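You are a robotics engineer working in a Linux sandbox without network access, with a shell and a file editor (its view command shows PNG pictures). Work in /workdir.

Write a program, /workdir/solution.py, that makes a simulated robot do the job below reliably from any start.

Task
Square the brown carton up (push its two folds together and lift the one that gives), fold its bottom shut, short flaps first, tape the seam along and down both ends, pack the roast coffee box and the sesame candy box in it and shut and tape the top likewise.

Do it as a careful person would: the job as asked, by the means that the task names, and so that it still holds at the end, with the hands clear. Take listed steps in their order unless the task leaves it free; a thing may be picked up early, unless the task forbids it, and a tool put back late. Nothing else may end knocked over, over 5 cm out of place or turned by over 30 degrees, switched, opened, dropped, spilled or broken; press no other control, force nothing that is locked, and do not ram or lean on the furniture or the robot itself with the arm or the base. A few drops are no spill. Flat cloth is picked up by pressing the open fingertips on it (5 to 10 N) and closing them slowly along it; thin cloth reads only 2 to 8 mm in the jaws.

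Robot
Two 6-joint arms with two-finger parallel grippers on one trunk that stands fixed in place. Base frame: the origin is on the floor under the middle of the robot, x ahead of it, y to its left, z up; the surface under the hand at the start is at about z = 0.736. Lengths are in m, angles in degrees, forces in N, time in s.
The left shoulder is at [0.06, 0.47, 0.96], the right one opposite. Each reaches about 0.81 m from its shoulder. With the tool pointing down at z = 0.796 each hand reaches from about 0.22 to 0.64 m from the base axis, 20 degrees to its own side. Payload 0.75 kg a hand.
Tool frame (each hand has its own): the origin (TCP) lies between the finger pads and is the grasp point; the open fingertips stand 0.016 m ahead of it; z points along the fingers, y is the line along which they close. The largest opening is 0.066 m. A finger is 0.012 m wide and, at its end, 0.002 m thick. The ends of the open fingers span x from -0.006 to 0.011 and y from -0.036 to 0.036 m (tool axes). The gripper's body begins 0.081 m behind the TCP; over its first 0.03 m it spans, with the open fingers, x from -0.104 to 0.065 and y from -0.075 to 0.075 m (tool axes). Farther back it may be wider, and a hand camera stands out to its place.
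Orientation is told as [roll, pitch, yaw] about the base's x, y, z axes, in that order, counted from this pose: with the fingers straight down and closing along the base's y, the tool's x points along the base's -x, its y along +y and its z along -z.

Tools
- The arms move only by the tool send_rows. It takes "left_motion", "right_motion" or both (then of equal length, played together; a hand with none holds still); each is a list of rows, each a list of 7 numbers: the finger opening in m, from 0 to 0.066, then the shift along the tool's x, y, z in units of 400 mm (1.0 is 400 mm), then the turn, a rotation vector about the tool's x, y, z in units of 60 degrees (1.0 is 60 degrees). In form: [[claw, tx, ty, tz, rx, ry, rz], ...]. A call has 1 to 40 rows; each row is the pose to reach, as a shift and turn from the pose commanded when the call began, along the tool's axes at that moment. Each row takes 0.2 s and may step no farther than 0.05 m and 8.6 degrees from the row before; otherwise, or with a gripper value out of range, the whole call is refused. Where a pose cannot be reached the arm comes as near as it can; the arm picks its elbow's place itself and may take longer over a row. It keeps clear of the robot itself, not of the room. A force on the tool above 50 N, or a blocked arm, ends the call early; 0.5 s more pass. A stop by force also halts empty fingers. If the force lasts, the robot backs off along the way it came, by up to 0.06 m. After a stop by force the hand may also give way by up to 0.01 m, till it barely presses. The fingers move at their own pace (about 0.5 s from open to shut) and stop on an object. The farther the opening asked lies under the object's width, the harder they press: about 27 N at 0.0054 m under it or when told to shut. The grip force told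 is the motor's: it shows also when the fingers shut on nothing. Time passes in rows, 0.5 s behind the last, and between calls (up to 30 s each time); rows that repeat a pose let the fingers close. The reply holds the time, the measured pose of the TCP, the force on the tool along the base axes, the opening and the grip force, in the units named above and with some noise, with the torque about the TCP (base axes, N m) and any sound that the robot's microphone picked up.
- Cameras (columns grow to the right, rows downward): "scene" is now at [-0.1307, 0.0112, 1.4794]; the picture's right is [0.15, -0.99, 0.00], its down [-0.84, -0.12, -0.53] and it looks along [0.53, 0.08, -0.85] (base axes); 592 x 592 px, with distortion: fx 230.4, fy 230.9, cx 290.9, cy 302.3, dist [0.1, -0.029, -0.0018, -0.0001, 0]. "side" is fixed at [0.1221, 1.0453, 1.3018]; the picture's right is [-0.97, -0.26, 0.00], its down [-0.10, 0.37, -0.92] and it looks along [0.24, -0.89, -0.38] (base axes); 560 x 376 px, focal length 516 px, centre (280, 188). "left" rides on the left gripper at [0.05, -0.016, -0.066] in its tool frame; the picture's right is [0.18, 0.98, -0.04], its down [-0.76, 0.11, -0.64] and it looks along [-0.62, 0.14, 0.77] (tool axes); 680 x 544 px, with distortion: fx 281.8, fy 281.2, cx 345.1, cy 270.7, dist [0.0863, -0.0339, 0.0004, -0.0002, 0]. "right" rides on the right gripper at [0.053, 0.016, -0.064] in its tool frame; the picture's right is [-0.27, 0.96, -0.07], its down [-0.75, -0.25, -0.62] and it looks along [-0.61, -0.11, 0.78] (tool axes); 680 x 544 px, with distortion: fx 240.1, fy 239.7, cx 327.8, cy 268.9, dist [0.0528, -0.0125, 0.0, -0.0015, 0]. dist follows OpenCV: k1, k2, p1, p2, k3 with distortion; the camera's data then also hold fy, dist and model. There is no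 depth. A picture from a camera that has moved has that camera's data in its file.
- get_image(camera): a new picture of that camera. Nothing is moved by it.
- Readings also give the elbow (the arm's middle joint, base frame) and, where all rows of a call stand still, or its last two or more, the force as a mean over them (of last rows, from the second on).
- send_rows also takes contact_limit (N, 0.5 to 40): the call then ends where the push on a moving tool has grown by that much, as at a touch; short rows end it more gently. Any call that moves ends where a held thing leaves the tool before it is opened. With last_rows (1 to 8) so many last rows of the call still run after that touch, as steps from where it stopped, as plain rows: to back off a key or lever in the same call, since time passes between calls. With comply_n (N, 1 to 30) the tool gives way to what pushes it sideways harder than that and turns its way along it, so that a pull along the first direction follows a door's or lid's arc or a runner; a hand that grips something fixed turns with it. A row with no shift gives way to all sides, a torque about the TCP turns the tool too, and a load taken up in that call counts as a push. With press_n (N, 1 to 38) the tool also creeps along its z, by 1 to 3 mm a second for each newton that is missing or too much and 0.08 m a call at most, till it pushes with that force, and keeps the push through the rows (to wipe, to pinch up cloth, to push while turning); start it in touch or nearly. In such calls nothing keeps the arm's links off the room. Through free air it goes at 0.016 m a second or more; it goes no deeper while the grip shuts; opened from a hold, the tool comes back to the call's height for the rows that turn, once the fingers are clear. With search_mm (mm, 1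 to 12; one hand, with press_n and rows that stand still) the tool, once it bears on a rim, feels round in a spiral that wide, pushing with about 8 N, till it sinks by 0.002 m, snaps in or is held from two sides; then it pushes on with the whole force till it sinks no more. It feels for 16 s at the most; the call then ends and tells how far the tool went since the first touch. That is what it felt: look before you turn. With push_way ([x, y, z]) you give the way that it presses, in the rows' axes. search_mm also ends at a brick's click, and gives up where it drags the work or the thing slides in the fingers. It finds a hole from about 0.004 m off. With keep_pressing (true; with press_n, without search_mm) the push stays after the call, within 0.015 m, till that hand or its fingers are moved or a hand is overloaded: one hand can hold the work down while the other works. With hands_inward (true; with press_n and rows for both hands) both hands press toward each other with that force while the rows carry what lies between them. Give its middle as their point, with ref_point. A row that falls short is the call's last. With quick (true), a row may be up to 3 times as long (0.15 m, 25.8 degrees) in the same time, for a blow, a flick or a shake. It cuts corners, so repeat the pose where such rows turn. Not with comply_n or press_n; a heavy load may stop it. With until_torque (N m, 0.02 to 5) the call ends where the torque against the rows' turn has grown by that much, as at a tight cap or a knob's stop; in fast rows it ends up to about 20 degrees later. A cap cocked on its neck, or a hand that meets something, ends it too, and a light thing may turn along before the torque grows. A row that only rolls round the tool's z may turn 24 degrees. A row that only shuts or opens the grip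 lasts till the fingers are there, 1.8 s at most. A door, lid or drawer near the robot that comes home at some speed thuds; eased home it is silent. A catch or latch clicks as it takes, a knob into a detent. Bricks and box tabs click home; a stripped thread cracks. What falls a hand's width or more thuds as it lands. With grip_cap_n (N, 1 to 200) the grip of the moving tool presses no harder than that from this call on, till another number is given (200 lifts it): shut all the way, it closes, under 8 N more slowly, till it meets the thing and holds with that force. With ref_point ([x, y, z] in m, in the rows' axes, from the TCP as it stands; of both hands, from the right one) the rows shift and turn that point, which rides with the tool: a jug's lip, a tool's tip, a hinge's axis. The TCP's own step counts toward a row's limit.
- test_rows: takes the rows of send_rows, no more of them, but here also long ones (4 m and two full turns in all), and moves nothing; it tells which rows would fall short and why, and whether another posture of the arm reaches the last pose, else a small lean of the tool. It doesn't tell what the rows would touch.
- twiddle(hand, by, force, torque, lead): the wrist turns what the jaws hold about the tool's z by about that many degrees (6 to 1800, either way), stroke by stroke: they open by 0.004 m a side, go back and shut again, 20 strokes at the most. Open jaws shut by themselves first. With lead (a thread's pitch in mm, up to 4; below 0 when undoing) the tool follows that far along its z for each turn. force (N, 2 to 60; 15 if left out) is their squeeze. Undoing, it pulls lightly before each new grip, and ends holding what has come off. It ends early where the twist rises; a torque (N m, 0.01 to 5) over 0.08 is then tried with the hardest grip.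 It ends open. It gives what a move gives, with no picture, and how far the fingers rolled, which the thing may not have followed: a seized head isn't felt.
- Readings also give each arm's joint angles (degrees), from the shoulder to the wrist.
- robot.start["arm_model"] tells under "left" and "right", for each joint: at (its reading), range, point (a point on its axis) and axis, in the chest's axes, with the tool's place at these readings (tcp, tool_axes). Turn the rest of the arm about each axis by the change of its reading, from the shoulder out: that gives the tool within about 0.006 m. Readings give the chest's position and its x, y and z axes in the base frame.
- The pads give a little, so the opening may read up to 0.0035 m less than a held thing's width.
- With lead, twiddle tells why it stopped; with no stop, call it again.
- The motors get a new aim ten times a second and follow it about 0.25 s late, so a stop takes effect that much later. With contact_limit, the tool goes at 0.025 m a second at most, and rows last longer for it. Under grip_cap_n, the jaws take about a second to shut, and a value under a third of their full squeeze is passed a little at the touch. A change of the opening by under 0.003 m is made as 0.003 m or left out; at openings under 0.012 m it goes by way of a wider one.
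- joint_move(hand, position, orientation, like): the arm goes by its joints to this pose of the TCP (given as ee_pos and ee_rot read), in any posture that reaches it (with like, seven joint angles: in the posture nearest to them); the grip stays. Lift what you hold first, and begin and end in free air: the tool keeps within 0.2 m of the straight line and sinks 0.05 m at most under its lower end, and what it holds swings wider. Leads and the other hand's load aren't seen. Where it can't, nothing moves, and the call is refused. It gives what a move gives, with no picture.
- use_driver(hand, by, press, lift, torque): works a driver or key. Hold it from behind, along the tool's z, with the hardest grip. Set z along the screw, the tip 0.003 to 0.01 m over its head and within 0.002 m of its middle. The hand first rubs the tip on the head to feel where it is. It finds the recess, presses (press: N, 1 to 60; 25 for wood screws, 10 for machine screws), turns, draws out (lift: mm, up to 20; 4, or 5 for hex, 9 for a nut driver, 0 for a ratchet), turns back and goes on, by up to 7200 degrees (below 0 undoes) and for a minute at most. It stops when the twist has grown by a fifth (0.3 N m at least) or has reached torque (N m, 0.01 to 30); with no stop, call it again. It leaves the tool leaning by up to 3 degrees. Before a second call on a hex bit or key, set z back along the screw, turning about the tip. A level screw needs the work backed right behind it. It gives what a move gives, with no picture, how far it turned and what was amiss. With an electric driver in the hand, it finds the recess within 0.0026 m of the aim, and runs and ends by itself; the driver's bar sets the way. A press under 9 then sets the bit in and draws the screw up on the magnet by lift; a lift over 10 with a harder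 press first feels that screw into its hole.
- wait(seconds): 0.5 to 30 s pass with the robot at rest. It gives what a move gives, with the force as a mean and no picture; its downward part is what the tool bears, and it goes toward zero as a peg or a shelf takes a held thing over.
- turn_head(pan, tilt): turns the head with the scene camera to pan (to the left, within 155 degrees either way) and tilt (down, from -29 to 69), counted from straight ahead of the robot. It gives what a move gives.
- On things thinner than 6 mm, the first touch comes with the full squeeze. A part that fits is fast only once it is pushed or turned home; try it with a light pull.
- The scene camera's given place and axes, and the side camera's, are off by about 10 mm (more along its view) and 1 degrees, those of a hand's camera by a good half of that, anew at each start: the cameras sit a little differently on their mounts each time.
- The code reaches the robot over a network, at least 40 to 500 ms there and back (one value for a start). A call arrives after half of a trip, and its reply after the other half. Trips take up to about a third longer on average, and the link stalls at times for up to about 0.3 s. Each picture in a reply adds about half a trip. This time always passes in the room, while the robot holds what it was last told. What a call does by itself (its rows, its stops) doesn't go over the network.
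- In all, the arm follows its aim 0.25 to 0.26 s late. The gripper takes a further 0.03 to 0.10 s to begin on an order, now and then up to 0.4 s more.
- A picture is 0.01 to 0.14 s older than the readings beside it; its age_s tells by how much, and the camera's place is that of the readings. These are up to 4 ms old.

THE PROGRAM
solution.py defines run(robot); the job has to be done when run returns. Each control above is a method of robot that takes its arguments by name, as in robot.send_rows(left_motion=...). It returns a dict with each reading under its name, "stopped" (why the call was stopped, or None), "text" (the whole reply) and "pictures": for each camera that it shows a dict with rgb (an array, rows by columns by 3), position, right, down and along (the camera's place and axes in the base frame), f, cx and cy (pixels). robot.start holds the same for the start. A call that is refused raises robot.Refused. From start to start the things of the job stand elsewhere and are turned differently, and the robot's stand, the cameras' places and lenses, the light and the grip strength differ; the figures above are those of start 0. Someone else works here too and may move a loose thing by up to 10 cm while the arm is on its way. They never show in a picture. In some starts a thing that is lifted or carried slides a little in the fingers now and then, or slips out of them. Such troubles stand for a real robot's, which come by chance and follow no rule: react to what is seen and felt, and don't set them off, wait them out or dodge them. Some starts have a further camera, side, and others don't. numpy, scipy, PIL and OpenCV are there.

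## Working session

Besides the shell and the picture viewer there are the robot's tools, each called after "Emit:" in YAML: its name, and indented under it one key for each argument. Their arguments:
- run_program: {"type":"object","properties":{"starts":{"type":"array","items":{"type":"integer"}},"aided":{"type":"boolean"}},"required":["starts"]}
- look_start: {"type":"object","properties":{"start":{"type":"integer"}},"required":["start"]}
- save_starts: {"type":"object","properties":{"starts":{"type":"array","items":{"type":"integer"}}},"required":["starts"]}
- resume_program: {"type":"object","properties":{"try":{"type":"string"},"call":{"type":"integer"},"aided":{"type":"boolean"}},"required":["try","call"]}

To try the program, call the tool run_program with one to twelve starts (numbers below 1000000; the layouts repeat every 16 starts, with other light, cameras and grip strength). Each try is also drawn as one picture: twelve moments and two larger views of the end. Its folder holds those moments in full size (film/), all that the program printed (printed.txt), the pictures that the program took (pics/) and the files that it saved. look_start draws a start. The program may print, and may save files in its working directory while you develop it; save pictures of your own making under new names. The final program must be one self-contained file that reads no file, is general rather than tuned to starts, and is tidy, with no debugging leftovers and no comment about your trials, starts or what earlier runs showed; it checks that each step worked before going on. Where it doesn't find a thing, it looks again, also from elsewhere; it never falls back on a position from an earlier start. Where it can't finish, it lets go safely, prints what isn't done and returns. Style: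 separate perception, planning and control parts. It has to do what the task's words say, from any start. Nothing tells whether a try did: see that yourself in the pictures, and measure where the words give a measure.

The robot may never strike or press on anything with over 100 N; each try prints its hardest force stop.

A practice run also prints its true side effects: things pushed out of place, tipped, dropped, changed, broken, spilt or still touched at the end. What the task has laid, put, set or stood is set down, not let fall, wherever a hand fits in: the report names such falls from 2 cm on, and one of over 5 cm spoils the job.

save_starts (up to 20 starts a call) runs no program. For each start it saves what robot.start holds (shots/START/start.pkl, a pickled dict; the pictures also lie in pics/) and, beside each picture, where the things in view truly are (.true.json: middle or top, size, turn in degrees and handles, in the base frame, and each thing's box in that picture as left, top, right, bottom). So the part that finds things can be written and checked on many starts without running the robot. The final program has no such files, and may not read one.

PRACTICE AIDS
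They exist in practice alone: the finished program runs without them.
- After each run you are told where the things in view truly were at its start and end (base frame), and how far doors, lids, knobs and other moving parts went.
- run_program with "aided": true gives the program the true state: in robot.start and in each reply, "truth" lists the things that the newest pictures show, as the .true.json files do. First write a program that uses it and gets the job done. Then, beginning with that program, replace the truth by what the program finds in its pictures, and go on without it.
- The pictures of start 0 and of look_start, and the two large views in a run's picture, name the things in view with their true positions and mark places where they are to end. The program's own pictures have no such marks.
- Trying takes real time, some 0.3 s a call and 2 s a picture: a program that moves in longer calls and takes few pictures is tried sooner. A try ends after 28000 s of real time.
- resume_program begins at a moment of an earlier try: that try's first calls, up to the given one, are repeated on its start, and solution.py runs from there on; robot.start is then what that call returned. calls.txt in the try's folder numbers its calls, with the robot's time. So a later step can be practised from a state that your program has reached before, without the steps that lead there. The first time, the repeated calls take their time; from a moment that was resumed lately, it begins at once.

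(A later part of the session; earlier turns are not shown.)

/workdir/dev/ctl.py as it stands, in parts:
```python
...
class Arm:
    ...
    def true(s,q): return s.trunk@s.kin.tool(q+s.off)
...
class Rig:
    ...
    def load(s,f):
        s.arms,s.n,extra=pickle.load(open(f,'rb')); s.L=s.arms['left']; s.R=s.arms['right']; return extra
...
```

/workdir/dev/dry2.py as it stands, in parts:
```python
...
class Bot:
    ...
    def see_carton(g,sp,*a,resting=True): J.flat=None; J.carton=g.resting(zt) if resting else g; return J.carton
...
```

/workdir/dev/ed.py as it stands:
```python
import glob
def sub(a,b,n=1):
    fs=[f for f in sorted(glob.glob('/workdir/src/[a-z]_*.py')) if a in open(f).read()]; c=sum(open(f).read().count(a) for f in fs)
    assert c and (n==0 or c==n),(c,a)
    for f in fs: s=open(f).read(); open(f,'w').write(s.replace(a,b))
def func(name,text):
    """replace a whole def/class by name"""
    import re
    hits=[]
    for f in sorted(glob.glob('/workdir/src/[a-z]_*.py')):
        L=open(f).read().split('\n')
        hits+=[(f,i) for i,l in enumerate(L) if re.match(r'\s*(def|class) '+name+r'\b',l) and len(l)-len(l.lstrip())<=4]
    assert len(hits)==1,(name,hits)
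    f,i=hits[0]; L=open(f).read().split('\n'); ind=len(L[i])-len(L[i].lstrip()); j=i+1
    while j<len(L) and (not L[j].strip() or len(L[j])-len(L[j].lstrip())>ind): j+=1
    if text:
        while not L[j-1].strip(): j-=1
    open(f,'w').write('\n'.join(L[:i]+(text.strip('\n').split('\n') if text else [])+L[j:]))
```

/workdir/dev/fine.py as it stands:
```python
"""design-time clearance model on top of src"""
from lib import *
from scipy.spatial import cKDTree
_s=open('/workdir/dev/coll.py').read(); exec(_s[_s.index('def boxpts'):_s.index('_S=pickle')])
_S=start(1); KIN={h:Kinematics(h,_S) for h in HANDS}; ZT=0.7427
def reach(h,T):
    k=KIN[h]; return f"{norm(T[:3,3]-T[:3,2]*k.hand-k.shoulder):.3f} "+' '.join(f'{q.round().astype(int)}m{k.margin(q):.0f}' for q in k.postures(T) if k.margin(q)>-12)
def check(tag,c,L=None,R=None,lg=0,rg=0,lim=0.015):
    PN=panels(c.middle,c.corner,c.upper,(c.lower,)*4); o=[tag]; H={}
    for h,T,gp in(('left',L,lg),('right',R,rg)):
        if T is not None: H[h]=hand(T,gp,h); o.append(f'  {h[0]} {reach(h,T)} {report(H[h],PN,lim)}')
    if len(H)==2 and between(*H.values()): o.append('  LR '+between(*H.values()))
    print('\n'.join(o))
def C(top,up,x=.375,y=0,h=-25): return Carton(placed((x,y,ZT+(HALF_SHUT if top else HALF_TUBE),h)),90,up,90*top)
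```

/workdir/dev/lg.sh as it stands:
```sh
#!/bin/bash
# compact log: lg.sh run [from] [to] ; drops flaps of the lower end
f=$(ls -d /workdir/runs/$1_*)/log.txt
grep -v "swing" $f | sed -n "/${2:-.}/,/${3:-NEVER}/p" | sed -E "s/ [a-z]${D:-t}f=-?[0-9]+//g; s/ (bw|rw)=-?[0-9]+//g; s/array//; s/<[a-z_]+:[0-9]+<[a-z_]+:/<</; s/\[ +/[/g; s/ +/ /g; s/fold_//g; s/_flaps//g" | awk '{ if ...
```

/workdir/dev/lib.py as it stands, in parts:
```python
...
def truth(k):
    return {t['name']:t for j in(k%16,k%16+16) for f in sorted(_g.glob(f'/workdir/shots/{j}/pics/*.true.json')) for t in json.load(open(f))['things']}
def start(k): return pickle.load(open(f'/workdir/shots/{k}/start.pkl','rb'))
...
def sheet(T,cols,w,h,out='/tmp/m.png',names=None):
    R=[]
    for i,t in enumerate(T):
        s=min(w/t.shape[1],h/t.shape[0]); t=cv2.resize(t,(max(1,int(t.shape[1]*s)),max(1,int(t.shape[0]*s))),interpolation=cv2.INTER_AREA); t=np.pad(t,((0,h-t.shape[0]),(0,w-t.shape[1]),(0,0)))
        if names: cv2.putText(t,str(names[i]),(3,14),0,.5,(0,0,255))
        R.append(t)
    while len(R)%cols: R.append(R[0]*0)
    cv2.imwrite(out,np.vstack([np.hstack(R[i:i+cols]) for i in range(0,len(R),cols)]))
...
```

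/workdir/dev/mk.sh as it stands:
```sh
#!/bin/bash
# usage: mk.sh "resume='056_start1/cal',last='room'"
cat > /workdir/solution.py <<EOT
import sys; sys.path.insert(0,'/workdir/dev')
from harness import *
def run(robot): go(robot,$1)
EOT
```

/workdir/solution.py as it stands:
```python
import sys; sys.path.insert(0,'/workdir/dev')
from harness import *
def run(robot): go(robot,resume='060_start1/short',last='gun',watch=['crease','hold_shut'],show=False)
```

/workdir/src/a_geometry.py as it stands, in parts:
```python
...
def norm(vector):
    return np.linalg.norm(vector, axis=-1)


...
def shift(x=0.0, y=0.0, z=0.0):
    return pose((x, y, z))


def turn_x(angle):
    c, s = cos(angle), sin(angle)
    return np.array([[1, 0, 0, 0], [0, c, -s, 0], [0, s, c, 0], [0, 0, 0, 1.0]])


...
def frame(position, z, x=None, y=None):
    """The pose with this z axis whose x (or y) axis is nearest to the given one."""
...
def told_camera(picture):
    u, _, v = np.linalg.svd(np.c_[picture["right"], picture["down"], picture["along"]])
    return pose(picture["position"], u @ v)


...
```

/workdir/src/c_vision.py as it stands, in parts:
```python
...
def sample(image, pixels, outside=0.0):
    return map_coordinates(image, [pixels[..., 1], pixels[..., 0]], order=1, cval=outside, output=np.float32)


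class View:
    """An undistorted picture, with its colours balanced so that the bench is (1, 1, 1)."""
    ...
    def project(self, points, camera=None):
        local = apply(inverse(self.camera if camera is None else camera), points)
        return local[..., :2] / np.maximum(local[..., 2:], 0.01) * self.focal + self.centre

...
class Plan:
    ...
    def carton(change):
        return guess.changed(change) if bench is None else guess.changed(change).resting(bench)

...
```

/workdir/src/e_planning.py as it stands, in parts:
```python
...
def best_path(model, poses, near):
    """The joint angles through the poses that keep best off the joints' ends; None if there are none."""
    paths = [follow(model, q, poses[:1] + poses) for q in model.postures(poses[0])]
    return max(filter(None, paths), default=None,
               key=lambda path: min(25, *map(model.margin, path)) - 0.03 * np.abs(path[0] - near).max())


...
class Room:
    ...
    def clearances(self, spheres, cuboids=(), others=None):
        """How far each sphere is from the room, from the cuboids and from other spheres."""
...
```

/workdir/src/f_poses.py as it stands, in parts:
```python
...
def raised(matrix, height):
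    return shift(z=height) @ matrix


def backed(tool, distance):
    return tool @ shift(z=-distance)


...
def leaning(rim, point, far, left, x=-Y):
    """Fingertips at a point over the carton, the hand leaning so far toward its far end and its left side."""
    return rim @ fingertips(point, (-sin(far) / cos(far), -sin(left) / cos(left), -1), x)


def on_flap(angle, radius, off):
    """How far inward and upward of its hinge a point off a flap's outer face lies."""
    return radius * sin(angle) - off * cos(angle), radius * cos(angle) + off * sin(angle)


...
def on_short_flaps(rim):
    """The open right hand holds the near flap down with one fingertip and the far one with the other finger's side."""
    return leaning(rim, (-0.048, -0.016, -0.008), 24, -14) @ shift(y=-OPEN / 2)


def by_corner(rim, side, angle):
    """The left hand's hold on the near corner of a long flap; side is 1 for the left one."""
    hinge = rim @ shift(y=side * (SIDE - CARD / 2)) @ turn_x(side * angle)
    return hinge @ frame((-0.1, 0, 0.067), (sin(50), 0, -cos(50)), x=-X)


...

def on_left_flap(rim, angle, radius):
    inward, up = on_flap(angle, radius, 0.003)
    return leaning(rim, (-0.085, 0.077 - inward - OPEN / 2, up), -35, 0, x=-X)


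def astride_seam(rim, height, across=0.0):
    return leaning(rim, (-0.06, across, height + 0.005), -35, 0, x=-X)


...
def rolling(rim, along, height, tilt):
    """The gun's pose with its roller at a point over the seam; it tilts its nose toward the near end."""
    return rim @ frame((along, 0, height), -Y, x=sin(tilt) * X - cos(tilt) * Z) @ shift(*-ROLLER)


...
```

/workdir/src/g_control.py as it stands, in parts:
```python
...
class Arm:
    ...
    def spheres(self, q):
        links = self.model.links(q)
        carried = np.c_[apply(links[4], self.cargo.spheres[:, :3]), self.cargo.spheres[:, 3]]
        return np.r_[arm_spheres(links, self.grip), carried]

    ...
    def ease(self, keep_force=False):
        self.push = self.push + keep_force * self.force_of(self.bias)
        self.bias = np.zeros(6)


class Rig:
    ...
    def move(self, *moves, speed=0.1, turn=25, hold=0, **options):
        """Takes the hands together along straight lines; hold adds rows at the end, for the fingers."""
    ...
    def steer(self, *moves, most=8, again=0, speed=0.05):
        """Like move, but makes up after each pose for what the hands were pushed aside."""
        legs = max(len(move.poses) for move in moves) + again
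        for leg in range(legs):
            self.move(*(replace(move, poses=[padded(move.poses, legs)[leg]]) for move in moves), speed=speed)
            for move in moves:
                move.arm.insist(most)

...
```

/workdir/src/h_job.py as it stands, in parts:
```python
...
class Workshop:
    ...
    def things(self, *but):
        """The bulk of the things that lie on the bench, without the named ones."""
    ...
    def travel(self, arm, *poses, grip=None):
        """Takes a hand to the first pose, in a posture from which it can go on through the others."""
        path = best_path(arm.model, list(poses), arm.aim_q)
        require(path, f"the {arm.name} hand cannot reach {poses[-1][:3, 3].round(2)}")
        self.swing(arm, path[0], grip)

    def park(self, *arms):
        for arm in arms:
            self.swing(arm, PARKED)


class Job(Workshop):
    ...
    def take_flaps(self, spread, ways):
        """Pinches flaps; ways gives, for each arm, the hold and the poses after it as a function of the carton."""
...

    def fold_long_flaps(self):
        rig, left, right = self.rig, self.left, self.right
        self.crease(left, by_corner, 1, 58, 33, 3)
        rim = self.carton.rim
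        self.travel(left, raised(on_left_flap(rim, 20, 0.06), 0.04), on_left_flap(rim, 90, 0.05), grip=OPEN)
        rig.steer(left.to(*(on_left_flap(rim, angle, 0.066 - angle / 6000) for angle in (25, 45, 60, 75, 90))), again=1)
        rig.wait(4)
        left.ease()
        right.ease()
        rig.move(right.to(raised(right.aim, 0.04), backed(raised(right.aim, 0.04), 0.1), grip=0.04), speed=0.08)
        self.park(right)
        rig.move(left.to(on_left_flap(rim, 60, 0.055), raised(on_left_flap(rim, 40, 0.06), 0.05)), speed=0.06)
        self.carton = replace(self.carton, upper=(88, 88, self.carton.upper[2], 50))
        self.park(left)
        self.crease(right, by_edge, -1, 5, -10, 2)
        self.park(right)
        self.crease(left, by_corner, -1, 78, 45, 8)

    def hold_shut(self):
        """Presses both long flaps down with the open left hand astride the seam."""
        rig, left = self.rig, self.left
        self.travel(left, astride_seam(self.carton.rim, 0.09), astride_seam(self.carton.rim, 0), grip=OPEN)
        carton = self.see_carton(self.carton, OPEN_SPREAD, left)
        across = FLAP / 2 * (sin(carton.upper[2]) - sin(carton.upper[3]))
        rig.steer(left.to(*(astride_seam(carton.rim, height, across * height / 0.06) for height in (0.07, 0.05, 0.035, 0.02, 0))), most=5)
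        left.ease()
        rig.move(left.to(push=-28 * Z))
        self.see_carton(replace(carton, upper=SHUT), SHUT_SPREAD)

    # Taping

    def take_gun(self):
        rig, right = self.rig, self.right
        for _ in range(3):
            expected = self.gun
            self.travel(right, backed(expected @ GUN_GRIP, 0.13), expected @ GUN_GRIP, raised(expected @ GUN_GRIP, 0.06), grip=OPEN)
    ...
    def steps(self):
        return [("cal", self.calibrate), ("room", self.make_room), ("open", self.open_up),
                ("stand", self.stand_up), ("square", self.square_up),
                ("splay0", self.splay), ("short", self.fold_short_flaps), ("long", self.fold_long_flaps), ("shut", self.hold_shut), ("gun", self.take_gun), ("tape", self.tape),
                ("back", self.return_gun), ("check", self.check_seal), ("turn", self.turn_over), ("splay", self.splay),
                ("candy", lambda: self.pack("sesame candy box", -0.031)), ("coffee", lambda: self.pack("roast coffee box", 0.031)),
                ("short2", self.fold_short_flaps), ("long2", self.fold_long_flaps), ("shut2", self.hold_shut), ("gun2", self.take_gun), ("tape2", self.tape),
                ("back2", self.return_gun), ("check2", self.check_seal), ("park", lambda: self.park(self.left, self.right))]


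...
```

```bash
cd /workdir/dev; python3 - <<'EOF'
from ed import *
func('by_corner','''
def by_corner(rim, angle, lag=0, gap=CARD):
    """The left hand's hold on the left flap's near corner; opened, it can roll back on its outer fingertip."""
    face = rim @ shift(y=SIDE - CARD / 2) @ turn_x(angle) @ shift(-0.1, CARD / 2, 0.057)
    return face @ turn_x(-lag) @ frame((0, -gap / 2, 0.01), (sin(50), 0, -cos(50)), x=-X)
''')
func('on_left_flap','''
def on_right_flap(rim, angle, radius=0.058):
    inward, up = on_flap(angle, radius, 0.003)
    return leaning(rim, (0.005, inward - 0.077, up), 8, -np.clip(90 - angle, 38, 72), x=-X)
''')
func('crease','')
func('hold_shut','')
func('fold_long_flaps','''
    def fold_long_flaps(self):
        """Ends with the open left hand astride the seam, holding both of them down."""
        rig, left, right = self.rig, self.left, self.right

        def way(carton):
            return [by_corner(carton.rim, angle) for angle in np.linspace(carton.upper[3], 60, 6)]

        self.take_flaps(OPEN_SPREAD, {left: way})
        rim = self.carton.rim
        rig.move(left.to(*way(self.carton)))
        rig.move(left.to(by_corner(rim, 66, 10, 0.02), grip=0.02), speed=0.05)
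        rig.steer(left.to(*(by_corner(rim, *angles, 0.02) for angles in ((72, 35), (80, 60), (90, 90)))), most=6)
        left.ease()
        rig.move(left.to(push=-8 * Z))
        right.ease()
        rig.move(right.to(raised(right.aim, 0.04), backed(raised(right.aim, 0.04), 0.1), grip=0.04), speed=0.08)
        rig.move(left.to(astride_seam(rim, 0, 0.03), grip=0), speed=0.04)
        rig.move(left.to(push=-28 * Z))
        self.carton = replace(self.carton, upper=(90, 90, self.carton.upper[2], 90))
        rim = self.see_carton(self.carton, OPEN_SPREAD).rim
        sweep = [on_right_flap(rim, angle) for angle in (-45, -15, 5, 25, 45, 62, 78)] + [on_right_flap(rim, 90, 0.05)]
        self.travel(right, on_right_flap(rim, -65, 0.095), *sweep, grip=0)
        rig.steer(right.to(*sweep), most=7)
        right.ease()
        rig.move(right.to(push=-15 * Z))
        rig.move(left.to(push=-4 * Z))
        rig.move(left.to(astride_seam(rim, 0.012, 0.03)))
        rig.move(left.to(astride_seam(rim, 0.012), grip=OPEN), speed=0.05)
        rig.steer(left.to(astride_seam(rim, 0), push=-8 * Z), most=3)
        rig.move(left.to(push=-28 * Z), right.to(push=0))
        rig.move(right.to(backed(right.aim, 0.12)))
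        self.park(right)
        self.see_carton(replace(self.carton, upper=SHUT), SHUT_SPREAD)
''')
sub('''("shut", self.hold_shut), ''','')
sub('''("shut2", self.hold_shut), ''','')
EOF
python3 dry2.py 1; python3 - <<'EOF'
from fine import *
for top in (0,1):
  for a,l in ((60,0),(66,10),(72,35),(80,60),(90,90)):
    c=C(top,(95,98,-47,a)); check(f'{top} {a}',c,L=by_corner(c.rim,a,l,.02 if l else CARD),lg=.02 if l else CARD,R=on_short_flaps(c.rim),rg=OPEN)
  for a,r in ((-65,.095),(-45,.058),(25,.058),(62,.058),(90,.05)):
    c=C(top,(90,90,max(a,-47),90)); check(f'2nd {a}',c,L=astride_seam(c.rim,0,.03),R=on_right_flap(c.rim,a,r))
  check('astride',c,L=astride_seam(c.rim,0.012),lg=OPEN,R=on_right_flap(c.rim,a,r))
EOF
```

```text
1 [0.375 0.   ] ok 345c 2166r 8s 
{'room': 112, 'open': 160, 'stand': 91, 'square': 58, 'splay0': 71, 'short': 100, 'long': 169, 'gun': 48, 'tape': 220, 'back': 64, 'check': 0, 'turn': 130, 'splay': 93, 'candy': 81, 'coffee': 89, 'short2': 115, 'long2': 168, 'gun2': 48, 'tape2': 215, 'back2': 58, 'check2': 0, 'park': 62}
0 60
  l 0.453 [ 84  30  94 -72  83  58]m40 [  84   30   94  108  -83 -122]m22 tip-Bup -0, fing-Bup 1
  r 0.538 [ 48  37  66  28  73 -22]m33 [  48   37   66 -152  -73  158]m17 tip-Lup -2, fing-Lup 9, fing-Rup -2, fing-Bup 13, cam-Fup 5
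0 66
  l 0.454 [ 84  31  94 -70  81  62]m39 [  84   31   94  110  -81 -118]m24 tip-L 10, tip-Lup 5, tip-Bup -1, fing-L 4, fing-Lup 3, fing-Bup 1
  r 0.538 [ 48  37  66  28  73 -22]m33 [  48   37   66 -152  -73  158]m17 tip-Lup -2, fing-Lup 9, fing-Rup -2, fing-Bup 8, cam-Fup 5
0 72
  l 0.437 [ 82  24  99 -66  69  73]m46 [  82   24   99  114  -69 -107]m36 tip-L 10, tip-Lup 5, tip-Bup -2, fing-L 6, fing-Lup 4, fing-Bup -0
  r 0.538 [ 48  37  66  28  73 -22]m33 [  48   37   66 -152  -73  158]m17 tip-Lup -2, fing-Lup 9, fing-Rup -2, fing-Bup 5, rail-Bup 15, cam-Fup 5
0 80
  l 0.414 [ 80  19 105 -65  56  84]m51 [ 80  19 105 115 -56 -96]m49 tip-L 9, tip-Lup 2, tip-Bup -2, fing-L 6, fing-Lup 4, fing-Bup -1
  r 0.538 [ 48  37  66  28  73 -22]m33 [  48   37   66 -152  -73  158]m17 tip-Lup -2, tip-Bup 13, fing-Lup 9, fing-Rup -2, fing-Bup 3, cam-Fup 5
0 90
  l 0.379 [ 76  13 114 -69  39 102]m57 [ 76  13 114 111 -39 -78]m57 tip-L 9, tip-Lup -1, tip-Bup -2, fing-L 6, fing-Lup 3, fing-Bup -2
  r 0.538 [ 48  37  66  28  73 -22]m33 [  48   37   66 -152  -73  158]m17 tip-Lup -2, tip-Bup 10, fing-Lup 9, fing-Rup -2, fing-Bup 4, cam-Fup 5
2nd -65
  l 0.426 [ 66  14 102 -35  41  63]m56 [  66   14  102  145  -41 -117]m30 tip-Lup 4, tip-Bup -0, fing-Lup 12, fing-Bup 8
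  r 0.226 [ 36  -5 147 133  43 -62]m31 [ 36  -5 147 -47 -43 118]m31 
2nd -45
  l 0.426 [ 66  14 102 -35  41  63]m56 [  66   14  102  145  -41 -117]m30 tip-Lup 4, tip-Bup -0, fing-Lup 12, fing-Bup 8
  r 0.264 [ 41   1 139 138  39 -63]m37 [ 41   1 139 -42 -39 117]m39 tip-Fup -1, fing-Fup -0
2nd 25
  l 0.426 [ 66  14 102 -35  41  63]m56 [  66   14  102  145  -41 -117]m30 tip-Lup 4, tip-Bup -0, fing-Lup 12, fing-Bup 8, rail-Fup 7
  r 0.343 [ 46   6 122 118  24 -39]m56 [ 46   6 122 -62 -24 141]m34 tip-Fup 1, fing-Fup 13
2nd 62
  l 0.426 [ 66  14 102 -35  41  63]m56 [  66   14  102  145  -41 -117]m30 tip-Lup 4, tip-Bup -0, fing-Lup 12, fing-Fup 15, fing-Bup 8
  r 0.447 [49 16 96 28 36 53]m54 [  49   16   96 -152  -36 -127]m23 tip-Fup 0, fing-Fup 11
2nd 90
  l 0.426 [ 66  14 102 -35  41  63]m56 [  66   14  102  145  -41 -117]m30 tip-Lup 4, tip-Bup -0, fing-Lup 12, fing-Bup 8
  r 0.438 [49 18 99 32 32 49]m52 [  49   18   99 -148  -32 -131]m27 tip-Fup -1, fing-Fup 5
astride
  l 0.449 [ 69  17  96 -34  46  63]m53 [  69   17   96  146  -46 -117]m29 tip-Fup 12, tip-Bup 12
  r 0.438 [49 18 99 32 32 49]m52 [  49   18   99 -148  -32 -131]m27 tip-Fup -1, fing-Fup 5
  LR fing/cam 14
1 60
  l 0.449 [ 84  39  95 -73  80  68]m31 [  84   39   95  107  -80 -112]m25 tip-Bup -0, fing-Bup 1, rail-plate 2
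  r 0.524 [ 48  43  71  30  63 -28]m27 [  48   43   71 -150  -63  152]m23 tip-Lup -2, fing-Lup 9, fing-Rup -2, fing-Bup 13, cam-Fup 5
1 66
  l 0.452 [ 84  40  95 -72  78  71]m30 [  84   40   95  108  -78 -109]m27 tip-L 10, tip-Lup 5, tip-Bup -1, fing-L 4, fing-Lup 3, fing-Bup 1, rail-plate -3, cam-plate 8
  r 0.524 [ 48  43  71  30  63 -28]m27 [  48   43   71 -150  -63  152]m23 tip-Lup -2, fing-Lup 9, fing-Rup -2, fing-Bup 8, cam-Fup 5
1 72
  l 0.428 [ 82  33 101 -70  65  84]m37 [ 82  33 101 110 -65 -96]m37 tip-L 10, tip-Lup 5, tip-Bup -2, fing-L 6, fing-Lup 4, fing-Bup -0, cam-plate 10
  r 0.524 [ 48  43  71  30  63 -28]m27 [  48   43   71 -150  -63  152]m23 tip-Lup -2, fing-Lup 9, fing-Rup -2, fing-Bup 5, rail-Bup 15, cam-Fup 5
1 80
  l 0.402 [ 80  28 108 -73  52  98]m42 [ 80  28 108 107 -52 -82]m42 tip-L 9, tip-Lup 2, tip-Bup -2, fing-L 6, fing-Lup 4, fing-Bup -1, cam-plate 11
  r 0.524 [ 48  43  71  30  63 -28]m27 [  48   43   71 -150  -63  152]m23 tip-Lup -2, tip-Bup 13, fing-Lup 9, fing-Rup -2, fing-Bup 3, cam-Fup 5
1 90
  l 0.366 [ 76  23 117 -85  37 122]m47 [ 76  23 117  95 -37 -58]m47 tip-L 9, tip-Lup -1, tip-Bup -2, fing-L 6, fing-Lup 3, fing-Bup -2, cam-plate 13
  r 0.524 [ 48  43  71  30  63 -28]m27 [  48   43   71 -150  -63  152]m23 tip-Lup -2, tip-Bup 10, fing-Lup 9, fing-Rup -2, fing-Bup 4, cam-Fup 5
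2nd -65
  l 0.407 [ 66  22 107 -46  32  76]m48 [  66   22  107  134  -32 -104]m41 tip-Lup 4, tip-Bup -0, fing-Lup 12, fing-Bup 8
  r 0.217 [ 36  14 149 144  58 -79]m29 [ 36  14 149 -36 -58 101]m29 
2nd -45
  l 0.407 [ 66  22 107 -46  32  76]m48 [  66   22  107  134  -32 -104]m41 tip-Lup 4, tip-Bup -0, fing-Lup 12, fing-Bup 8
  r 0.256 [ 41  17 141 148  53 -77]m27 [ 41  17 141 -32 -53 103]m37 tip-Fup -1, fing-Fup -0
2nd 25
  l 0.407 [ 66  22 107 -46  32  76]m48 [  66   22  107  134  -32 -104]m41 tip-Lup 4, tip-Bup -0, fing-Lup 12, fing-Bup 8, rail-Fup 7
  r 0.328 [ 46  17 126 139  33 -63]m36 [ 46  17 126 -41 -33 117]m52 tip-Fup 1, fing-Fup 13
2nd 62
  l 0.407 [ 66  22 107 -46  32  76]m48 [  66   22  107  134  -32 -104]m41 tip-Lup 4, tip-Bup -0, fing-Lup 12, fing-Fup 15, fing-Bup 8
  r 0.426 [ 49  23 102  40  26  39]m47 [  49   23  102 -140  -26 -141]m34 tip-Fup 0, fing-Fup 11
2nd 90
  l 0.407 [ 66  22 107 -46  32  76]m48 [  66   22  107  134  -32 -104]m41 tip-Lup 4, tip-Bup -0, fing-Lup 12, fing-Bup 8
  r 0.421 [ 49  26 103  47  23  32]m44 [  49   26  103 -133  -23 -148]m27 tip-Fup -1, fing-Fup 5
astride
  l 0.429 [ 69  23 101 -42  36  75]m47 [  69   23  101  138  -36 -105]m37 tip-Fup 12, tip-Bup 12
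  r 0.421 [ 49  26 103  47  23  32]m44 [  49   26  103 -133  -23 -148]m27 tip-Fup -1, fing-Fup 5
  LR fing/cam 14
```

```bash
cd /workdir/dev; python3 - <<'EOF'
from ed import *
func('astride_seam','''
def on_left_flap(rim, height):
    return leaning(rim, (-0.06, 0.03, height + 0.005), -30, 15, x=-X)


def astride_seam(rim, height):
    return leaning(rim, (-0.06, 0, height + 0.005), -35, 0, x=-X)
''')
sub('''        rig.move(left.to(by_corner(rim, 66, 10, 0.02), grip=0.02), speed=0.05)
        rig.steer(left.to(*(by_corner(rim, *angles, 0.02) for angles in ((72, 35), (80, 60), (90, 90)))), most=6)
''','''        for angle, lag, gap in ((63, 15, 0.014), (70, 38, 0.024), (80, 65, 0.03), (90, 102, 0.03)):
            rig.steer(left.to(by_corner(rim, angle, lag, gap), grip=gap), most=6)
''')
sub("carton.upper[3], 60, 6","carton.upper[3], 58, 6")
sub("astride_seam(rim, 0, 0.03)","on_left_flap(rim, 0)")
sub("astride_seam(rim, 0.012, 0.03)","on_left_flap(rim, 0.012)")
EOF
cd ..; dev/mk.sh "resume='060_start1/short',last='gun',watch=['fold_long'],show=False"
```

```text
(no output)
```

Emit:
resume_program:
  try: "060_start1"
  call: 294
  aided: true

```text
start 1: the program ran to its end; ended at 434 s after 77 calls; force stops 0; side effects: gift carton back bottom is still touched; gift carton front bottom is still touched; parcel gun is still touched; picture: runs/062_start1/film.png
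truly, at the start (base frame, m): brown carton middle [0.355, -0.009, 0.745], turned -109.0 degrees; roast coffee box middle [0.574, 0.076, 0.774], turned 138.0 degrees; brown carton inside top [0.313, 0.005, 0.821], turned -109.0 degrees; sesame candy box middle [0.395, 0.201, 0.764], turned 95.0 degrees; brown carton back wall middle [0.307, -0.152, 0.754], turned to 178.0 degrees (shut 90.0, open 0.0); brown carton back top flap middle [0.392, -0.18, 0.754], turned to 0.0 degrees (shut 90.0, open 0.0); brown carton back bottom flap middle [0.223, -0.123, 0.754], turned to 0.0 degrees (shut 90.0, open 0.0); brown carton front top flap middle [0.439, -0.038, 0.745], turned to 0.0 degrees (shut 90.0, open 0.0); brown carton left wall middle [0.366, 0.024, 0.751], turned to 2.0 degrees (shut 90.0, open 0.0); brown carton front bottom flap middle [0.271, 0.019, 0.745], turned to 0.0 degrees (shut 90.0, open 0.0); brown carton left top flap middle [0.447, -0.003, 0.751], turned to 0.0 degrees (shut 90.0, open 0.0); brown carton left bottom flap middle [0.286, 0.051, 0.751], turned to 0.0 degrees (shut 90.0, open 0.0); red tape gun middle [0.488, -0.407, 0.772], turned 14.0 degrees
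truly, at the end (base frame, m): brown carton middle [0.362, -0.064, 0.869], turned -27.0 degrees; roast coffee box middle [0.35, 0.374, 0.774], turned 162.0 degrees; brown carton inside top [0.397, 0.004, 0.914], turned -27.0 degrees; sesame candy box middle [0.529, 0.463, 0.764], turned 180.0 degrees; brown carton left bottom flap middle [0.332, 0.036, 0.916], turned to 90.0 degrees (shut 90.0, open 0.0); red tape gun middle [0.488, -0.404, 0.826], turned 14.0 degrees; brown carton front bottom flap middle [0.379, -0.03, 0.92], turned to 90.3 degrees (shut 90.0, open 0.0); brown carton back bottom flap middle [0.418, 0.037, 0.92], turned to 90.3 degrees (shut 90.0, open 0.0); brown carton left wall middle [0.299, 0.054, 0.869], turned to 88.3 degrees (shut 90.0, open 0.0); brown carton back wall middle [0.435, 0.071, 0.869], turned to 91.7 degrees (shut 90.0, open 0.0); brown carton right bottom flap middle [0.465, -0.029, 0.916], turned to 90.0 degrees (shut 90.0, open 0.0); brown carton left top flap middle [0.299, 0.054, 0.784], turned to -0.0 degrees (shut 90.0, open 0.0); brown carton back top flap middle [0.435, 0.071, 0.781], turned to 0.2 degrees (shut 90.0, open 0.0); brown carton front top flap middle [0.362, -0.064, 0.781], turned to 0.7 degrees (shut 90.0, open 0.0); brown carton right wall middle [0.498, -0.047, 0.869], turned to 88.3 degrees (shut 90.0, open 0.0); carton leaflet middle [0.757, -0.111, 0.876], turned -88.0 degrees
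truly, parts that move: brown carton back wall turns from 90 (shut) to 0 (open) degrees: 178 at the start, 90.5 to 178 on the way, 91.7 at the end; brown carton back top flap turns from 90 (shut) to 0 (open) degrees: 0 at the start, -0.3 to 2.2 on the way, 0.2 at the end; brown carton back bottom flap turns from 90 (shut) to 0 (open) degrees: 0 at the start, -10.5 to 90.7 on the way, 90.3 at the end; brown carton front top flap turns from 90 (shut) to 0 (open) degrees: 0 at the start, -1.2 to 0.7 on the way, 0.7 at the end; brown carton left wall turns from 90 (shut) to 0 (open) degrees: 2 at the start, 2 to 89.5 on the way, 88.3 at the end; brown carton front bottom flap turns from 90 (shut) to 0 (open) degrees: 0 at the start, -47.2 to 90.3 on the way, 90.3 at the end; brown carton left top flap turns from 90 (shut) to 0 (open) degrees: 0 at the start, 0 to 0 on the way, -0 at the end; brown carton left bottom flap turns from 90 (shut) to 0 (open) degrees: 0 at the start, 0 to 94.3 on the way, 90 at the end
resumed dq [np.float64(0.0), np.float64(0.0)]
done long: call 361 t=418
done gun: call 371 t=434
```

```bash
cd /workdir; dev/lg.sh 062 | tail -50
```

```text
resumed dq [np.float64(0.0), np.float64(0.0)]
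== long
298 see_carton [take:319<long:395] [0.381 0.001 0.869] h-26.2 tilt0 c88 [96 96 -47 -9] err [0 1 1][5 -2 1][2 0 1][2 -1 1] | bbf=-10 fbf=-47 lbf=94 lw=90 rbf=99 sup [0.87] 0.5s
 299 360s [take:322<long:395] l [302 146 1011] lag[-1 -3 4] F[-1 1 1] g45.3 ; (([344, -68, 868]), -27.0, 90) bbf=-10 fbf=-47 lbf=94 lw=90 rbf=99
 301 362s [take:322<long:395] l [330 122 988] lag[1 2 -2] F[-3 4 0] g45.3 ; (([344, -68, 868]), -27.0, 90) bbf=-10 fbf=-47 lbf=94 lw=90 rbf=99
 303 363s [pinch:310<<395] l [332 122 988] lag[-2 2 -2] F[-2 2 0] g2.4 ; (([345, -69, 868]), -26.0, 90) bbf=-10 fbf=-47 lbf=94 lw=89 rbf=98
 305 367s [long:397] l [301 61 959] lag[-1 2 -4] F[0 4 3] g2.4 ; (([345, -69, 868]), -26.0, 90) bbf=56 fbf=-47 lbf=94 lw=89 rbf=98
 307 368s [long:399] l [302 61 958] lag[-5 -3 -9] F[1 -3 4] g14.4 ; (([345, -70, 868]), -26.0, 90) bbf=51 fbf=-47 lbf=94 lw=89 rbf=98
 309 370s [long:399] l [298 53 948] lag[-3 0 -5] F[2 -4 6] g25.2 ; (([345, -70, 868]), -26.0, 90) bbf=68 fbf=-47 lbf=94 lw=89 rbf=98
 311 371s [long:399] l [294 48 941] lag[-1 1 -3] F[0 -4 4] g30.3 ; (([345, -70, 868]), -26.0, 90) bbf=84 fbf=-47 lbf=94 lw=89 rbf=98
 313 373s [long:399] l [292 47 942] lag[3 4 -7] F[2 -3 7] g30.0 ; (([345, -70, 868]), -26.0, 90) bbf=91 fbf=-47 lbf=94 lw=89 rbf=98
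 315 374s [long:401] l [295 50 941] lag[0 2 -7] F[1 -2 10] g29.7 ; (([345, -70, 868]), -26.0, 90) bbf=91 fbf=-47 lbf=94 lw=89 rbf=98
 317 377s [long:403] r [387 -46 1043] lag[-1 0 0] F[-7 -7 -4] g39.9 ; (([345, -70, 868]), -26.0, 90) bbf=90 fbf=-47 lbf=90 lw=89 rbf=90
 319 379s [long:404] l [333 59 940] lag[4 1 0] F[-4 3 4] g0.0 ; (([361, -63, 868]), -27.0, 90) bbf=90 fbf=-47 lbf=90 lw=89 rbf=90
 321 381s [long:405] l [333 60 939] lag[4 0 0] F[-1 -2 25] g0.0 ; (([362, -62, 868]), -27.0, 90) bbf=90 fbf=-47 lbf=90 lw=89 rbf=90
324 see_carton [long:407] [0.398 0.004 0.869] h-26.5 tilt0 c87 [90 87 -45 95] err [-2 -1 1][0 -1 1][2 -2 1][0 -2 1] | bbf=90 fbf=-47 lbf=90 lw=89 rbf=90 sup [0.92] 0.2s ; (([362, -62, 868]), -27.0, 90) bbf=90 fbf=-47 lbf=90 lw=89 rbf=90
 327 390s [long:410] r [345 -119 963] lag[0 -1 1] F[-3 -4 1] g0.0 ; (([362, -62, 868]), -27.0, 90) bbf=90 fbf=-45 lbf=90 lw=89 rbf=90
 329 392s [long:410] r [357 -99 979] lag[-1 2 1] F[-4 -5 -2] g0.0 ; (([362, -62, 868]), -27.0, 90) bbf=90 fbf=-18 lbf=90 lw=89 rbf=90
 331 393s [long:410] r [367 -81 982] lag[-2 1 1] F[-4 -6 -1] g0.0 ; (([362, -62, 868]), -27.0, 90) bbf=90 fbf=2 lbf=90 lw=88 rbf=90
 333 394s [long:410] r [373 -62 983] lag[1 0 -3] F[-5 -6 1] g0.0 ; (([362, -62, 868]), -27.0, 90) bbf=90 fbf=21 lbf=90 lw=88 rbf=90
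 335 397s [long:410] r [383 -42 976] lag[1 -1 -2] F[-5 -8 1] g0.0 ; (([362, -61, 868]), -27.0, 90) bbf=90 fbf=40 lbf=90 lw=88 rbf=90
 337 398s [long:410] r [389 -31 966] lag[0 -2 -4] F[-6 -7 2] g0.0 ; (([362, -61, 868]), -27.0, 90) bbf=90 fbf=57 lbf=90 lw=88 rbf=90
 339 399s [long:410] r [393 -24 951] lag[0 -3 -4] F[-4 -4 5] g0.0 ; (([362, -61, 868]), -27.0, 90) bbf=90 fbf=73 lbf=90 lw=88 rbf=90
 341 400s [long:410] r [389 -30 937] lag[0 -3 -2] F[4 5 6] g0.0 ; (([362, -61, 868]), -27.0, 90) bbf=90 fbf=87 lbf=90 lw=88 rbf=90
 343 402s [long:412] r [388 -32 933] lag[1 0 2] F[2 3 10] g0.0 ; (([362, -62, 868]), -27.0, 90) bbf=90 fbf=90 lbf=90 lw=88 rbf=90
 345 404s [long:413] l [336 59 942] lag[1 1 -2] F[-2 1 1] g0.0 ; (([362, -62, 868]), -27.0, 90) bbf=89 fbf=90 lbf=90 lw=88 rbf=90
 347 405s [long:414] l [351 64 952] lag[3 0 0] F[-4 3 0] g0.0 ; (([362, -62, 868]), -27.0, 90) bbf=77 fbf=90 lbf=90 lw=88 rbf=90
 349 407s [long:415] l [343 40 951] lag[-6 -5 0] F[-1 6 2] g66.0 ; (([362, -62, 868]), -27.0, 90) bbf=76 fbf=90 lbf=90 lw=88 rbf=90
 351 408s [long:416] l [341 37 940] lag[-4 -3 -1] F[1 0 7] g66.0 ; (([362, -62, 868]), -27.0, 90) bbf=90 fbf=90 lbf=90 lw=88 rbf=90
 353 410s [long:417] l [341 36 940] lag[-3 -2 0] F[4 -6 28] g66.0 | r [389 -31 937] lag[0 -2 -2] F[-1 0 -3] g0.0 ; (([361, -63, 868]), -27.0, 90) bbf=90 fbf=90 lbf=90 lw=88 rbf=90
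 355 412s [long:418] r [367 -104 1029] lag[1 0 0] F[5 4 1] g0.0 ; (([361, -63, 868]), -27.0, 90) bbf=90 fbf=90 lbf=90 lw=88 rbf=90 ; (([361, -63, 868]), -27.0, 90) bbf=90 fbf=90 lbf=90 lw=88 rbf=90
360 see_carton [long:420] [0.399 0.005 0.869] h-26.1 tilt0 c87 [90 90 90 90] err [1 0 1][2 0 1][4 -1 1][2 0 1] | bbf=90 fbf=90 lbf=90 lw=88 rbf=90 sup [0.96] 0.1s
done long: call 361 t=418
== gun
365 see_gun [take_gun:429] [0.489 -0.404 0.742] 14 err [-2 1 0] handle [-2 1 0] sup [0.92] 0.4s
 366 427s [take_gun:434] r [410 -442 808] lag[2 1 0] F[-3 -1 2] g49.5
 367 428s [take_gun:434] r [441 -433 771] lag[2 0 2] F[-2 -1 3] g49.5
 368 429s [take_gun:434] r [450 -430 764] lag[1 -1 0] F[-4 -1 3] g49.5
 369 430s [take_gun:435] r [451 -429 764] lag[0 -2 0] F[-2 -1 2] g21.9
 370 433s [take_gun:439] r [449 -430 824] lag[1 -1 0] F[2 -1 -9] g21.9
done gun: call 371 t=434
```

```bash
cd /workdir/dev; python3 - <<'EOF'
from ed import *
sub("(-0.06, 0.03, height + 0.005), -30, 15","(-0.078, 0.026, height + 0.005), -30, 15")
EOF
cd ..; dev/mk.sh "resume='062_start1/gun',last='check',watch=[],show=False"
```

```text
(no output)
```

Emit:
resume_program:
  try: "062_start1"
  call: 371
  aided: true

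```text
start 1: the program ran to its end; ended at 434 s after 0 calls; force stops 0; side effects: gift carton back bottom is still touched; gift carton front bottom is still touched; parcel gun is still touched; picture: runs/063_start1/film.png
truly, at the start (base frame, m): brown carton middle [0.355, -0.009, 0.745], turned -109.0 degrees; roast coffee box middle [0.574, 0.076, 0.774], turned 138.0 degrees; brown carton inside top [0.313, 0.005, 0.821], turned -109.0 degrees; sesame candy box middle [0.395, 0.201, 0.764], turned 95.0 degrees; brown carton back wall middle [0.307, -0.152, 0.754], turned to 178.0 degrees (shut 90.0, open 0.0); brown carton back top flap middle [0.392, -0.18, 0.754], turned to 0.0 degrees (shut 90.0, open 0.0); brown carton back bottom flap middle [0.223, -0.123, 0.754], turned to 0.0 degrees (shut 90.0, open 0.0); brown carton front top flap middle [0.439, -0.038, 0.745], turned to 0.0 degrees (shut 90.0, open 0.0); brown carton left wall middle [0.366, 0.024, 0.751], turned to 2.0 degrees (shut 90.0, open 0.0); brown carton front bottom flap middle [0.271, 0.019, 0.745], turned to 0.0 degrees (shut 90.0, open 0.0); brown carton left top flap middle [0.447, -0.003, 0.751], turned to 0.0 degrees (shut 90.0, open 0.0); brown carton left bottom flap middle [0.286, 0.051, 0.751], turned to 0.0 degrees (shut 90.0, open 0.0); red tape gun middle [0.488, -0.407, 0.772], turned 14.0 degrees
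truly, at the end (base frame, m): brown carton middle [0.362, -0.064, 0.869], turned -27.0 degrees; roast coffee box middle [0.35, 0.374, 0.774], turned 162.0 degrees; brown carton inside top [0.397, 0.004, 0.914], turned -27.0 degrees; sesame candy box middle [0.529, 0.463, 0.764], turned 180.0 degrees; brown carton left bottom flap middle [0.332, 0.036, 0.916], turned to 90.0 degrees (shut 90.0, open 0.0); red tape gun middle [0.488, -0.404, 0.826], turned 14.0 degrees; brown carton front bottom flap middle [0.379, -0.03, 0.92], turned to 90.3 degrees (shut 90.0, open 0.0); brown carton back bottom flap middle [0.418, 0.037, 0.92], turned to 90.3 degrees (shut 90.0, open 0.0); brown carton left wall middle [0.299, 0.054, 0.869], turned to 88.3 degrees (shut 90.0, open 0.0); brown carton back wall middle [0.435, 0.071, 0.869], turned to 91.7 degrees (shut 90.0, open 0.0); brown carton right bottom flap middle [0.465, -0.029, 0.916], turned to 90.0 degrees (shut 90.0, open 0.0); brown carton left top flap middle [0.299, 0.054, 0.784], turned to -0.0 degrees (shut 90.0, open 0.0); brown carton back top flap middle [0.435, 0.071, 0.781], turned to 0.2 degrees (shut 90.0, open 0.0); brown carton front top flap middle [0.362, -0.064, 0.781], turned to 0.7 degrees (shut 90.0, open 0.0); brown carton right wall middle [0.498, -0.047, 0.869], turned to 88.3 degrees (shut 90.0, open 0.0); brown carton right top flap middle [0.498, -0.047, 0.784], turned to 0.0 degrees (shut 90.0, open 0.0)
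truly, parts that move: brown carton back wall turns from 90 (shut) to 0 (open) degrees: 178 at the start, 90.5 to 178 on the way, 91.7 at the end; brown carton back top flap turns from 90 (shut) to 0 (open) degrees: 0 at the start, -0.3 to 2.2 on the way, 0.2 at the end; brown carton back bottom flap turns from 90 (shut) to 0 (open) degrees: 0 at the start, -10.5 to 90.7 on the way, 90.3 at the end; brown carton front top flap turns from 90 (shut) to 0 (open) degrees: 0 at the start, -1.2 to 0.7 on the way, 0.7 at the end; brown carton left wall turns from 90 (shut) to 0 (open) degrees: 2 at the start, 2 to 89.5 on the way, 88.3 at the end; brown carton front bottom flap turns from 90 (shut) to 0 (open) degrees: 0 at the start, -47.2 to 90.3 on the way, 90.3 at the end; brown carton left top flap turns from 90 (shut) to 0 (open) degrees: 0 at the start, 0 to 0 on the way, -0 at the end; brown carton left bottom flap turns from 90 (shut) to 0 (open) degrees: 0 at the start, 0 to 94.3 on the way, 90 at the end
resumed dq [np.float64(0.0), np.float64(0.0)]
FAIL tape Failure('the right arm finds no way') 371 [474, 98, 91, 19]
```

```bash
cd /workdir; dev/lg.sh 063 | tail -70
```

```text
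resumed dq [np.float64(0.0), np.float64(0.0)]
== tape
FAIL tape Failure('the right arm finds no way') 371 [474, 98, 91, 19]
```

```bash
cd /workdir/dev; python3 - <<'EOF'
from lib import *
J,g,done=pickle.load(open('../runs/062_start1/gun.pkl','rb'))
right=J.right; rim=J.carton.rim; wall=END+ROLLER_RADIUS
def tool(a,h,t=0): return rolling(rim,a,h,t)@J.gun_grip
P=[shift(*-0.13 * rim[:3, 1]) @ tool(0.14, 0.02), tool(0.14, -TAIL), tool(0, 0), tool(-wall, -TAIL, 58)]
path=best_path(right.model,P,right.aim_q); print(right.aim_q.round(),path[0].round(),path[-1].round())
cub,oth=J.things(),J.left.spheres(J.left.q)
for q in np.linspace(right.aim_q,path[0],12):
    S=right.spheres(q); c=J.room.clearances(S,cub,oth); i=c.argmin()
    print(q.round(),i,len(S),(c[i]*1e3).round(),S[i].round(3),'top',round(right.model.tool(q)[2,:3]@right.cargo.top,2))
for T in P: print(norm(T[:3,3]-T[:3,2]*right.model.hand-right.model.shoulder))
im=(J.room.clear.clip(0,.1)*2550).astype(np.uint8); im=np.dstack([im,im,(J.room.inside.clip(0,.1)*2550).astype(np.uint8)])[::-1,::-1]
cv2.imwrite('/tmp/m.png',cv2.resize(im,None,fx=2,fy=2))
print(right.model.hand)
EOF
```

```text
[  1.  12. 141. 149.  16.  22.] [ 24.  13.  70.  26.  66. -42.] [ 97.  44.  56. -68.  75.  28.]
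[  1.  12. 141. 149.  16.  22.] 57 59 22.0 [ 0.616 -0.373  0.792  0.028] top 0.99
[  3.  12. 134. 137.  20.  16.] 57 59 -27.0 [ 0.639 -0.292  0.853  0.028] top 0.98
[  5.  12. 128. 126.  25.  11.] 55 59 -28.0 [ 0.663 -0.243  0.922  0.028] top 0.91
[  7.  12. 121. 115.  30.   5.] 55 59 -27.0 [ 0.639 -0.165  0.969  0.028] top 0.78
[  9.  12. 115. 104.  34.  -1.] 55 59 11.0 [ 0.597 -0.103  0.999  0.028] top 0.61
[ 12.  13. 108.  93.  39.  -7.] 50 59 18.0 [ 0.488 -0.13   0.947  0.025] top 0.41
[ 14.  13. 102.  82.  43. -13.] 50 59 7.0 [ 0.473 -0.127  0.945  0.025] top 0.23
[ 16.  13.  96.  71.  48. -18.] 57 59 2.0 [ 0.47  -0.056  0.952  0.028] top 0.07
[ 18.  13.  89.  60.  53. -24.] 58 59 -13.0 [ 0.436 -0.09   0.936  0.028] top -0.04
[ 20.  13.  83.  48.  57. -30.] 57 59 -19.0 [ 0.468 -0.103  0.929  0.028] top -0.09
[ 22.  13.  76.  37.  62. -36.] 55 59 -7.0 [ 0.454 -0.117  0.941  0.028] top -0.07
[ 24.  13.  70.  26.  66. -42.] 55 59 32.0 [ 0.482 -0.161  0.947  0.028] top 0.0
0.5296314762653918
0.5872414413447565
0.5603867643221968
0.5591263312787339
0.19976613827173012
```

View /tmp/m.png

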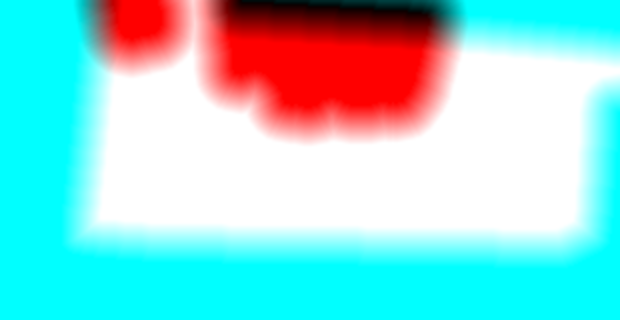

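```bash
cd /workdir/dev; python3 - <<'EOF'
from lib import *
from collections import Counter
J,g,done=pickle.load(open('../runs/062_start1/gun.pkl','rb'))
right=J.right; rim=J.carton.rim; wall=END+ROLLER_RADIUS
def tool(a,h,t=0): return rolling(rim,a,h,t)@J.gun_grip
P=[shift(*-0.13 * rim[:3, 1]) @ tool(0.14, 0.02), tool(0.14, -TAIL), tool(0, 0), tool(-wall, -TAIL, 58)]
path=best_path(right.model,P,right.aim_q); start_,goal=right.aim_q,path[0]
cub,oth=J.things(),J.left.spheres(J.left.q)
cl=lambda S:J.room.clearances(S,cub,oth); sa=right.spheres
ends = [(s[:, :3], cl(s)) for s in (sa(start_), sa(goal))]
def why(q):
    s=sa(q); needed = np.min([gaps + 0.15 * norm(s[:, :3] - p) for p, gaps in ends], axis=0); d=cl(s)-np.minimum(needed-.004,.035)
    return int(d.argmin()) if d.min()<=0 else 'top' if right.model.tool(q)[2,:3]@right.cargo.top<-.2 else None
def pas(a,b): return next((w for w in map(why,np.linspace(a,b,25)) if w is not None),None)
random=np.random.default_rng(0); C=[Counter() for _ in range(3)]
for scale in np.linspace(.1,1.6,200):
    vias = [end + scale * (random.uniform(-1, 1, 6) * (20, 15, 20, 25, 25, 25) - (0, 18, 8, 0, 0, 0))+ random.uniform(0, 0.3) * (other - end) for end, other in ((start_, goal), (goal, start_))]
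    for c,l in zip(C,((start_,vias[0]),(goal,vias[1]),vias)): c[pas(*l)]+=1
print(C)
for k in range(16):
    t=truth(k); print(k,[(n,np.round(v.get('centre'),2).tolist(),v.get('size'),v.get('tilt'),v.get('yaw')) for n,v in t.items() if not any(w in n for w in('brown','box','gun'))]) if k in(1,8,10) else 0
EOF
```

```text
[Counter({58: 182, None: 15, 49: 2, 55: 1}), Counter({55: 85, 'top': 71, None: 25, 49: 19}), Counter({'top': 72, 55: 38, 57: 27, 58: 21, 51: 9, 49: 9, None: 8, 56: 5, 53: 4, 43: 3, 47: 2, 50: 1, 41: 1})]
1 [('carton leaflet', [0.76, -0.11, 0.88], [0.42, 0.193, 0.265], 0, -88.0)]
8 [('carton leaflet', [0.7, -0.28, 0.86], [0.42, 0.193, 0.265], 0, -92.0)]
10 [('carton leaflet', [0.66, -0.03, 0.88], [0.42, 0.193, 0.265], 0, -97.0)]
```

```bash
cd /workdir/dev; python3 - <<'EOF'
from lib import *
T=[]
for k in range(16):
    s=start(k); p=s['pictures']['scene']; v=View(p,told_camera(p)); zt=truth(k)['roast coffee box']['foot_top_z'][0]
    x,y=np.mgrid[1.0:0.1:-0.0035,0.7:-0.85:-0.0035]; P=v.project(np.dstack([x,y,0*x+zt]))
    T.append((np.dstack([sample(v.rgb[...,c],P) for c in (2,1,0)])*170).clip(0,255).astype(np.uint8))
sheet(T,4,400,232,names=range(16))
import glob
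names={}
for f in glob.glob('../shots/*/pics/*.true.json'):
    for t in json.load(open(f))['things']: names[t['name']]=t.get('size')
print({k:v for k,v in names.items() if 'brown' not in k})
EOF
```

```text
{'roast coffee box': [0.122, 0.053, 0.061], 'sesame candy box': [0.111, 0.051, 0.041], 'yellow lantern pane': [0.066, 0.003, 0.112], 'red tape gun': [0.307, 0.125, 0.058], 'green lantern pane': [0.066, 0.003, 0.112], 'carton leaflet': [0.42, 0.193, 0.265], 'pine pane holder': [0.198, 0.15, 0.025], 'red lantern pane': [0.066, 0.003, 0.112]}
```

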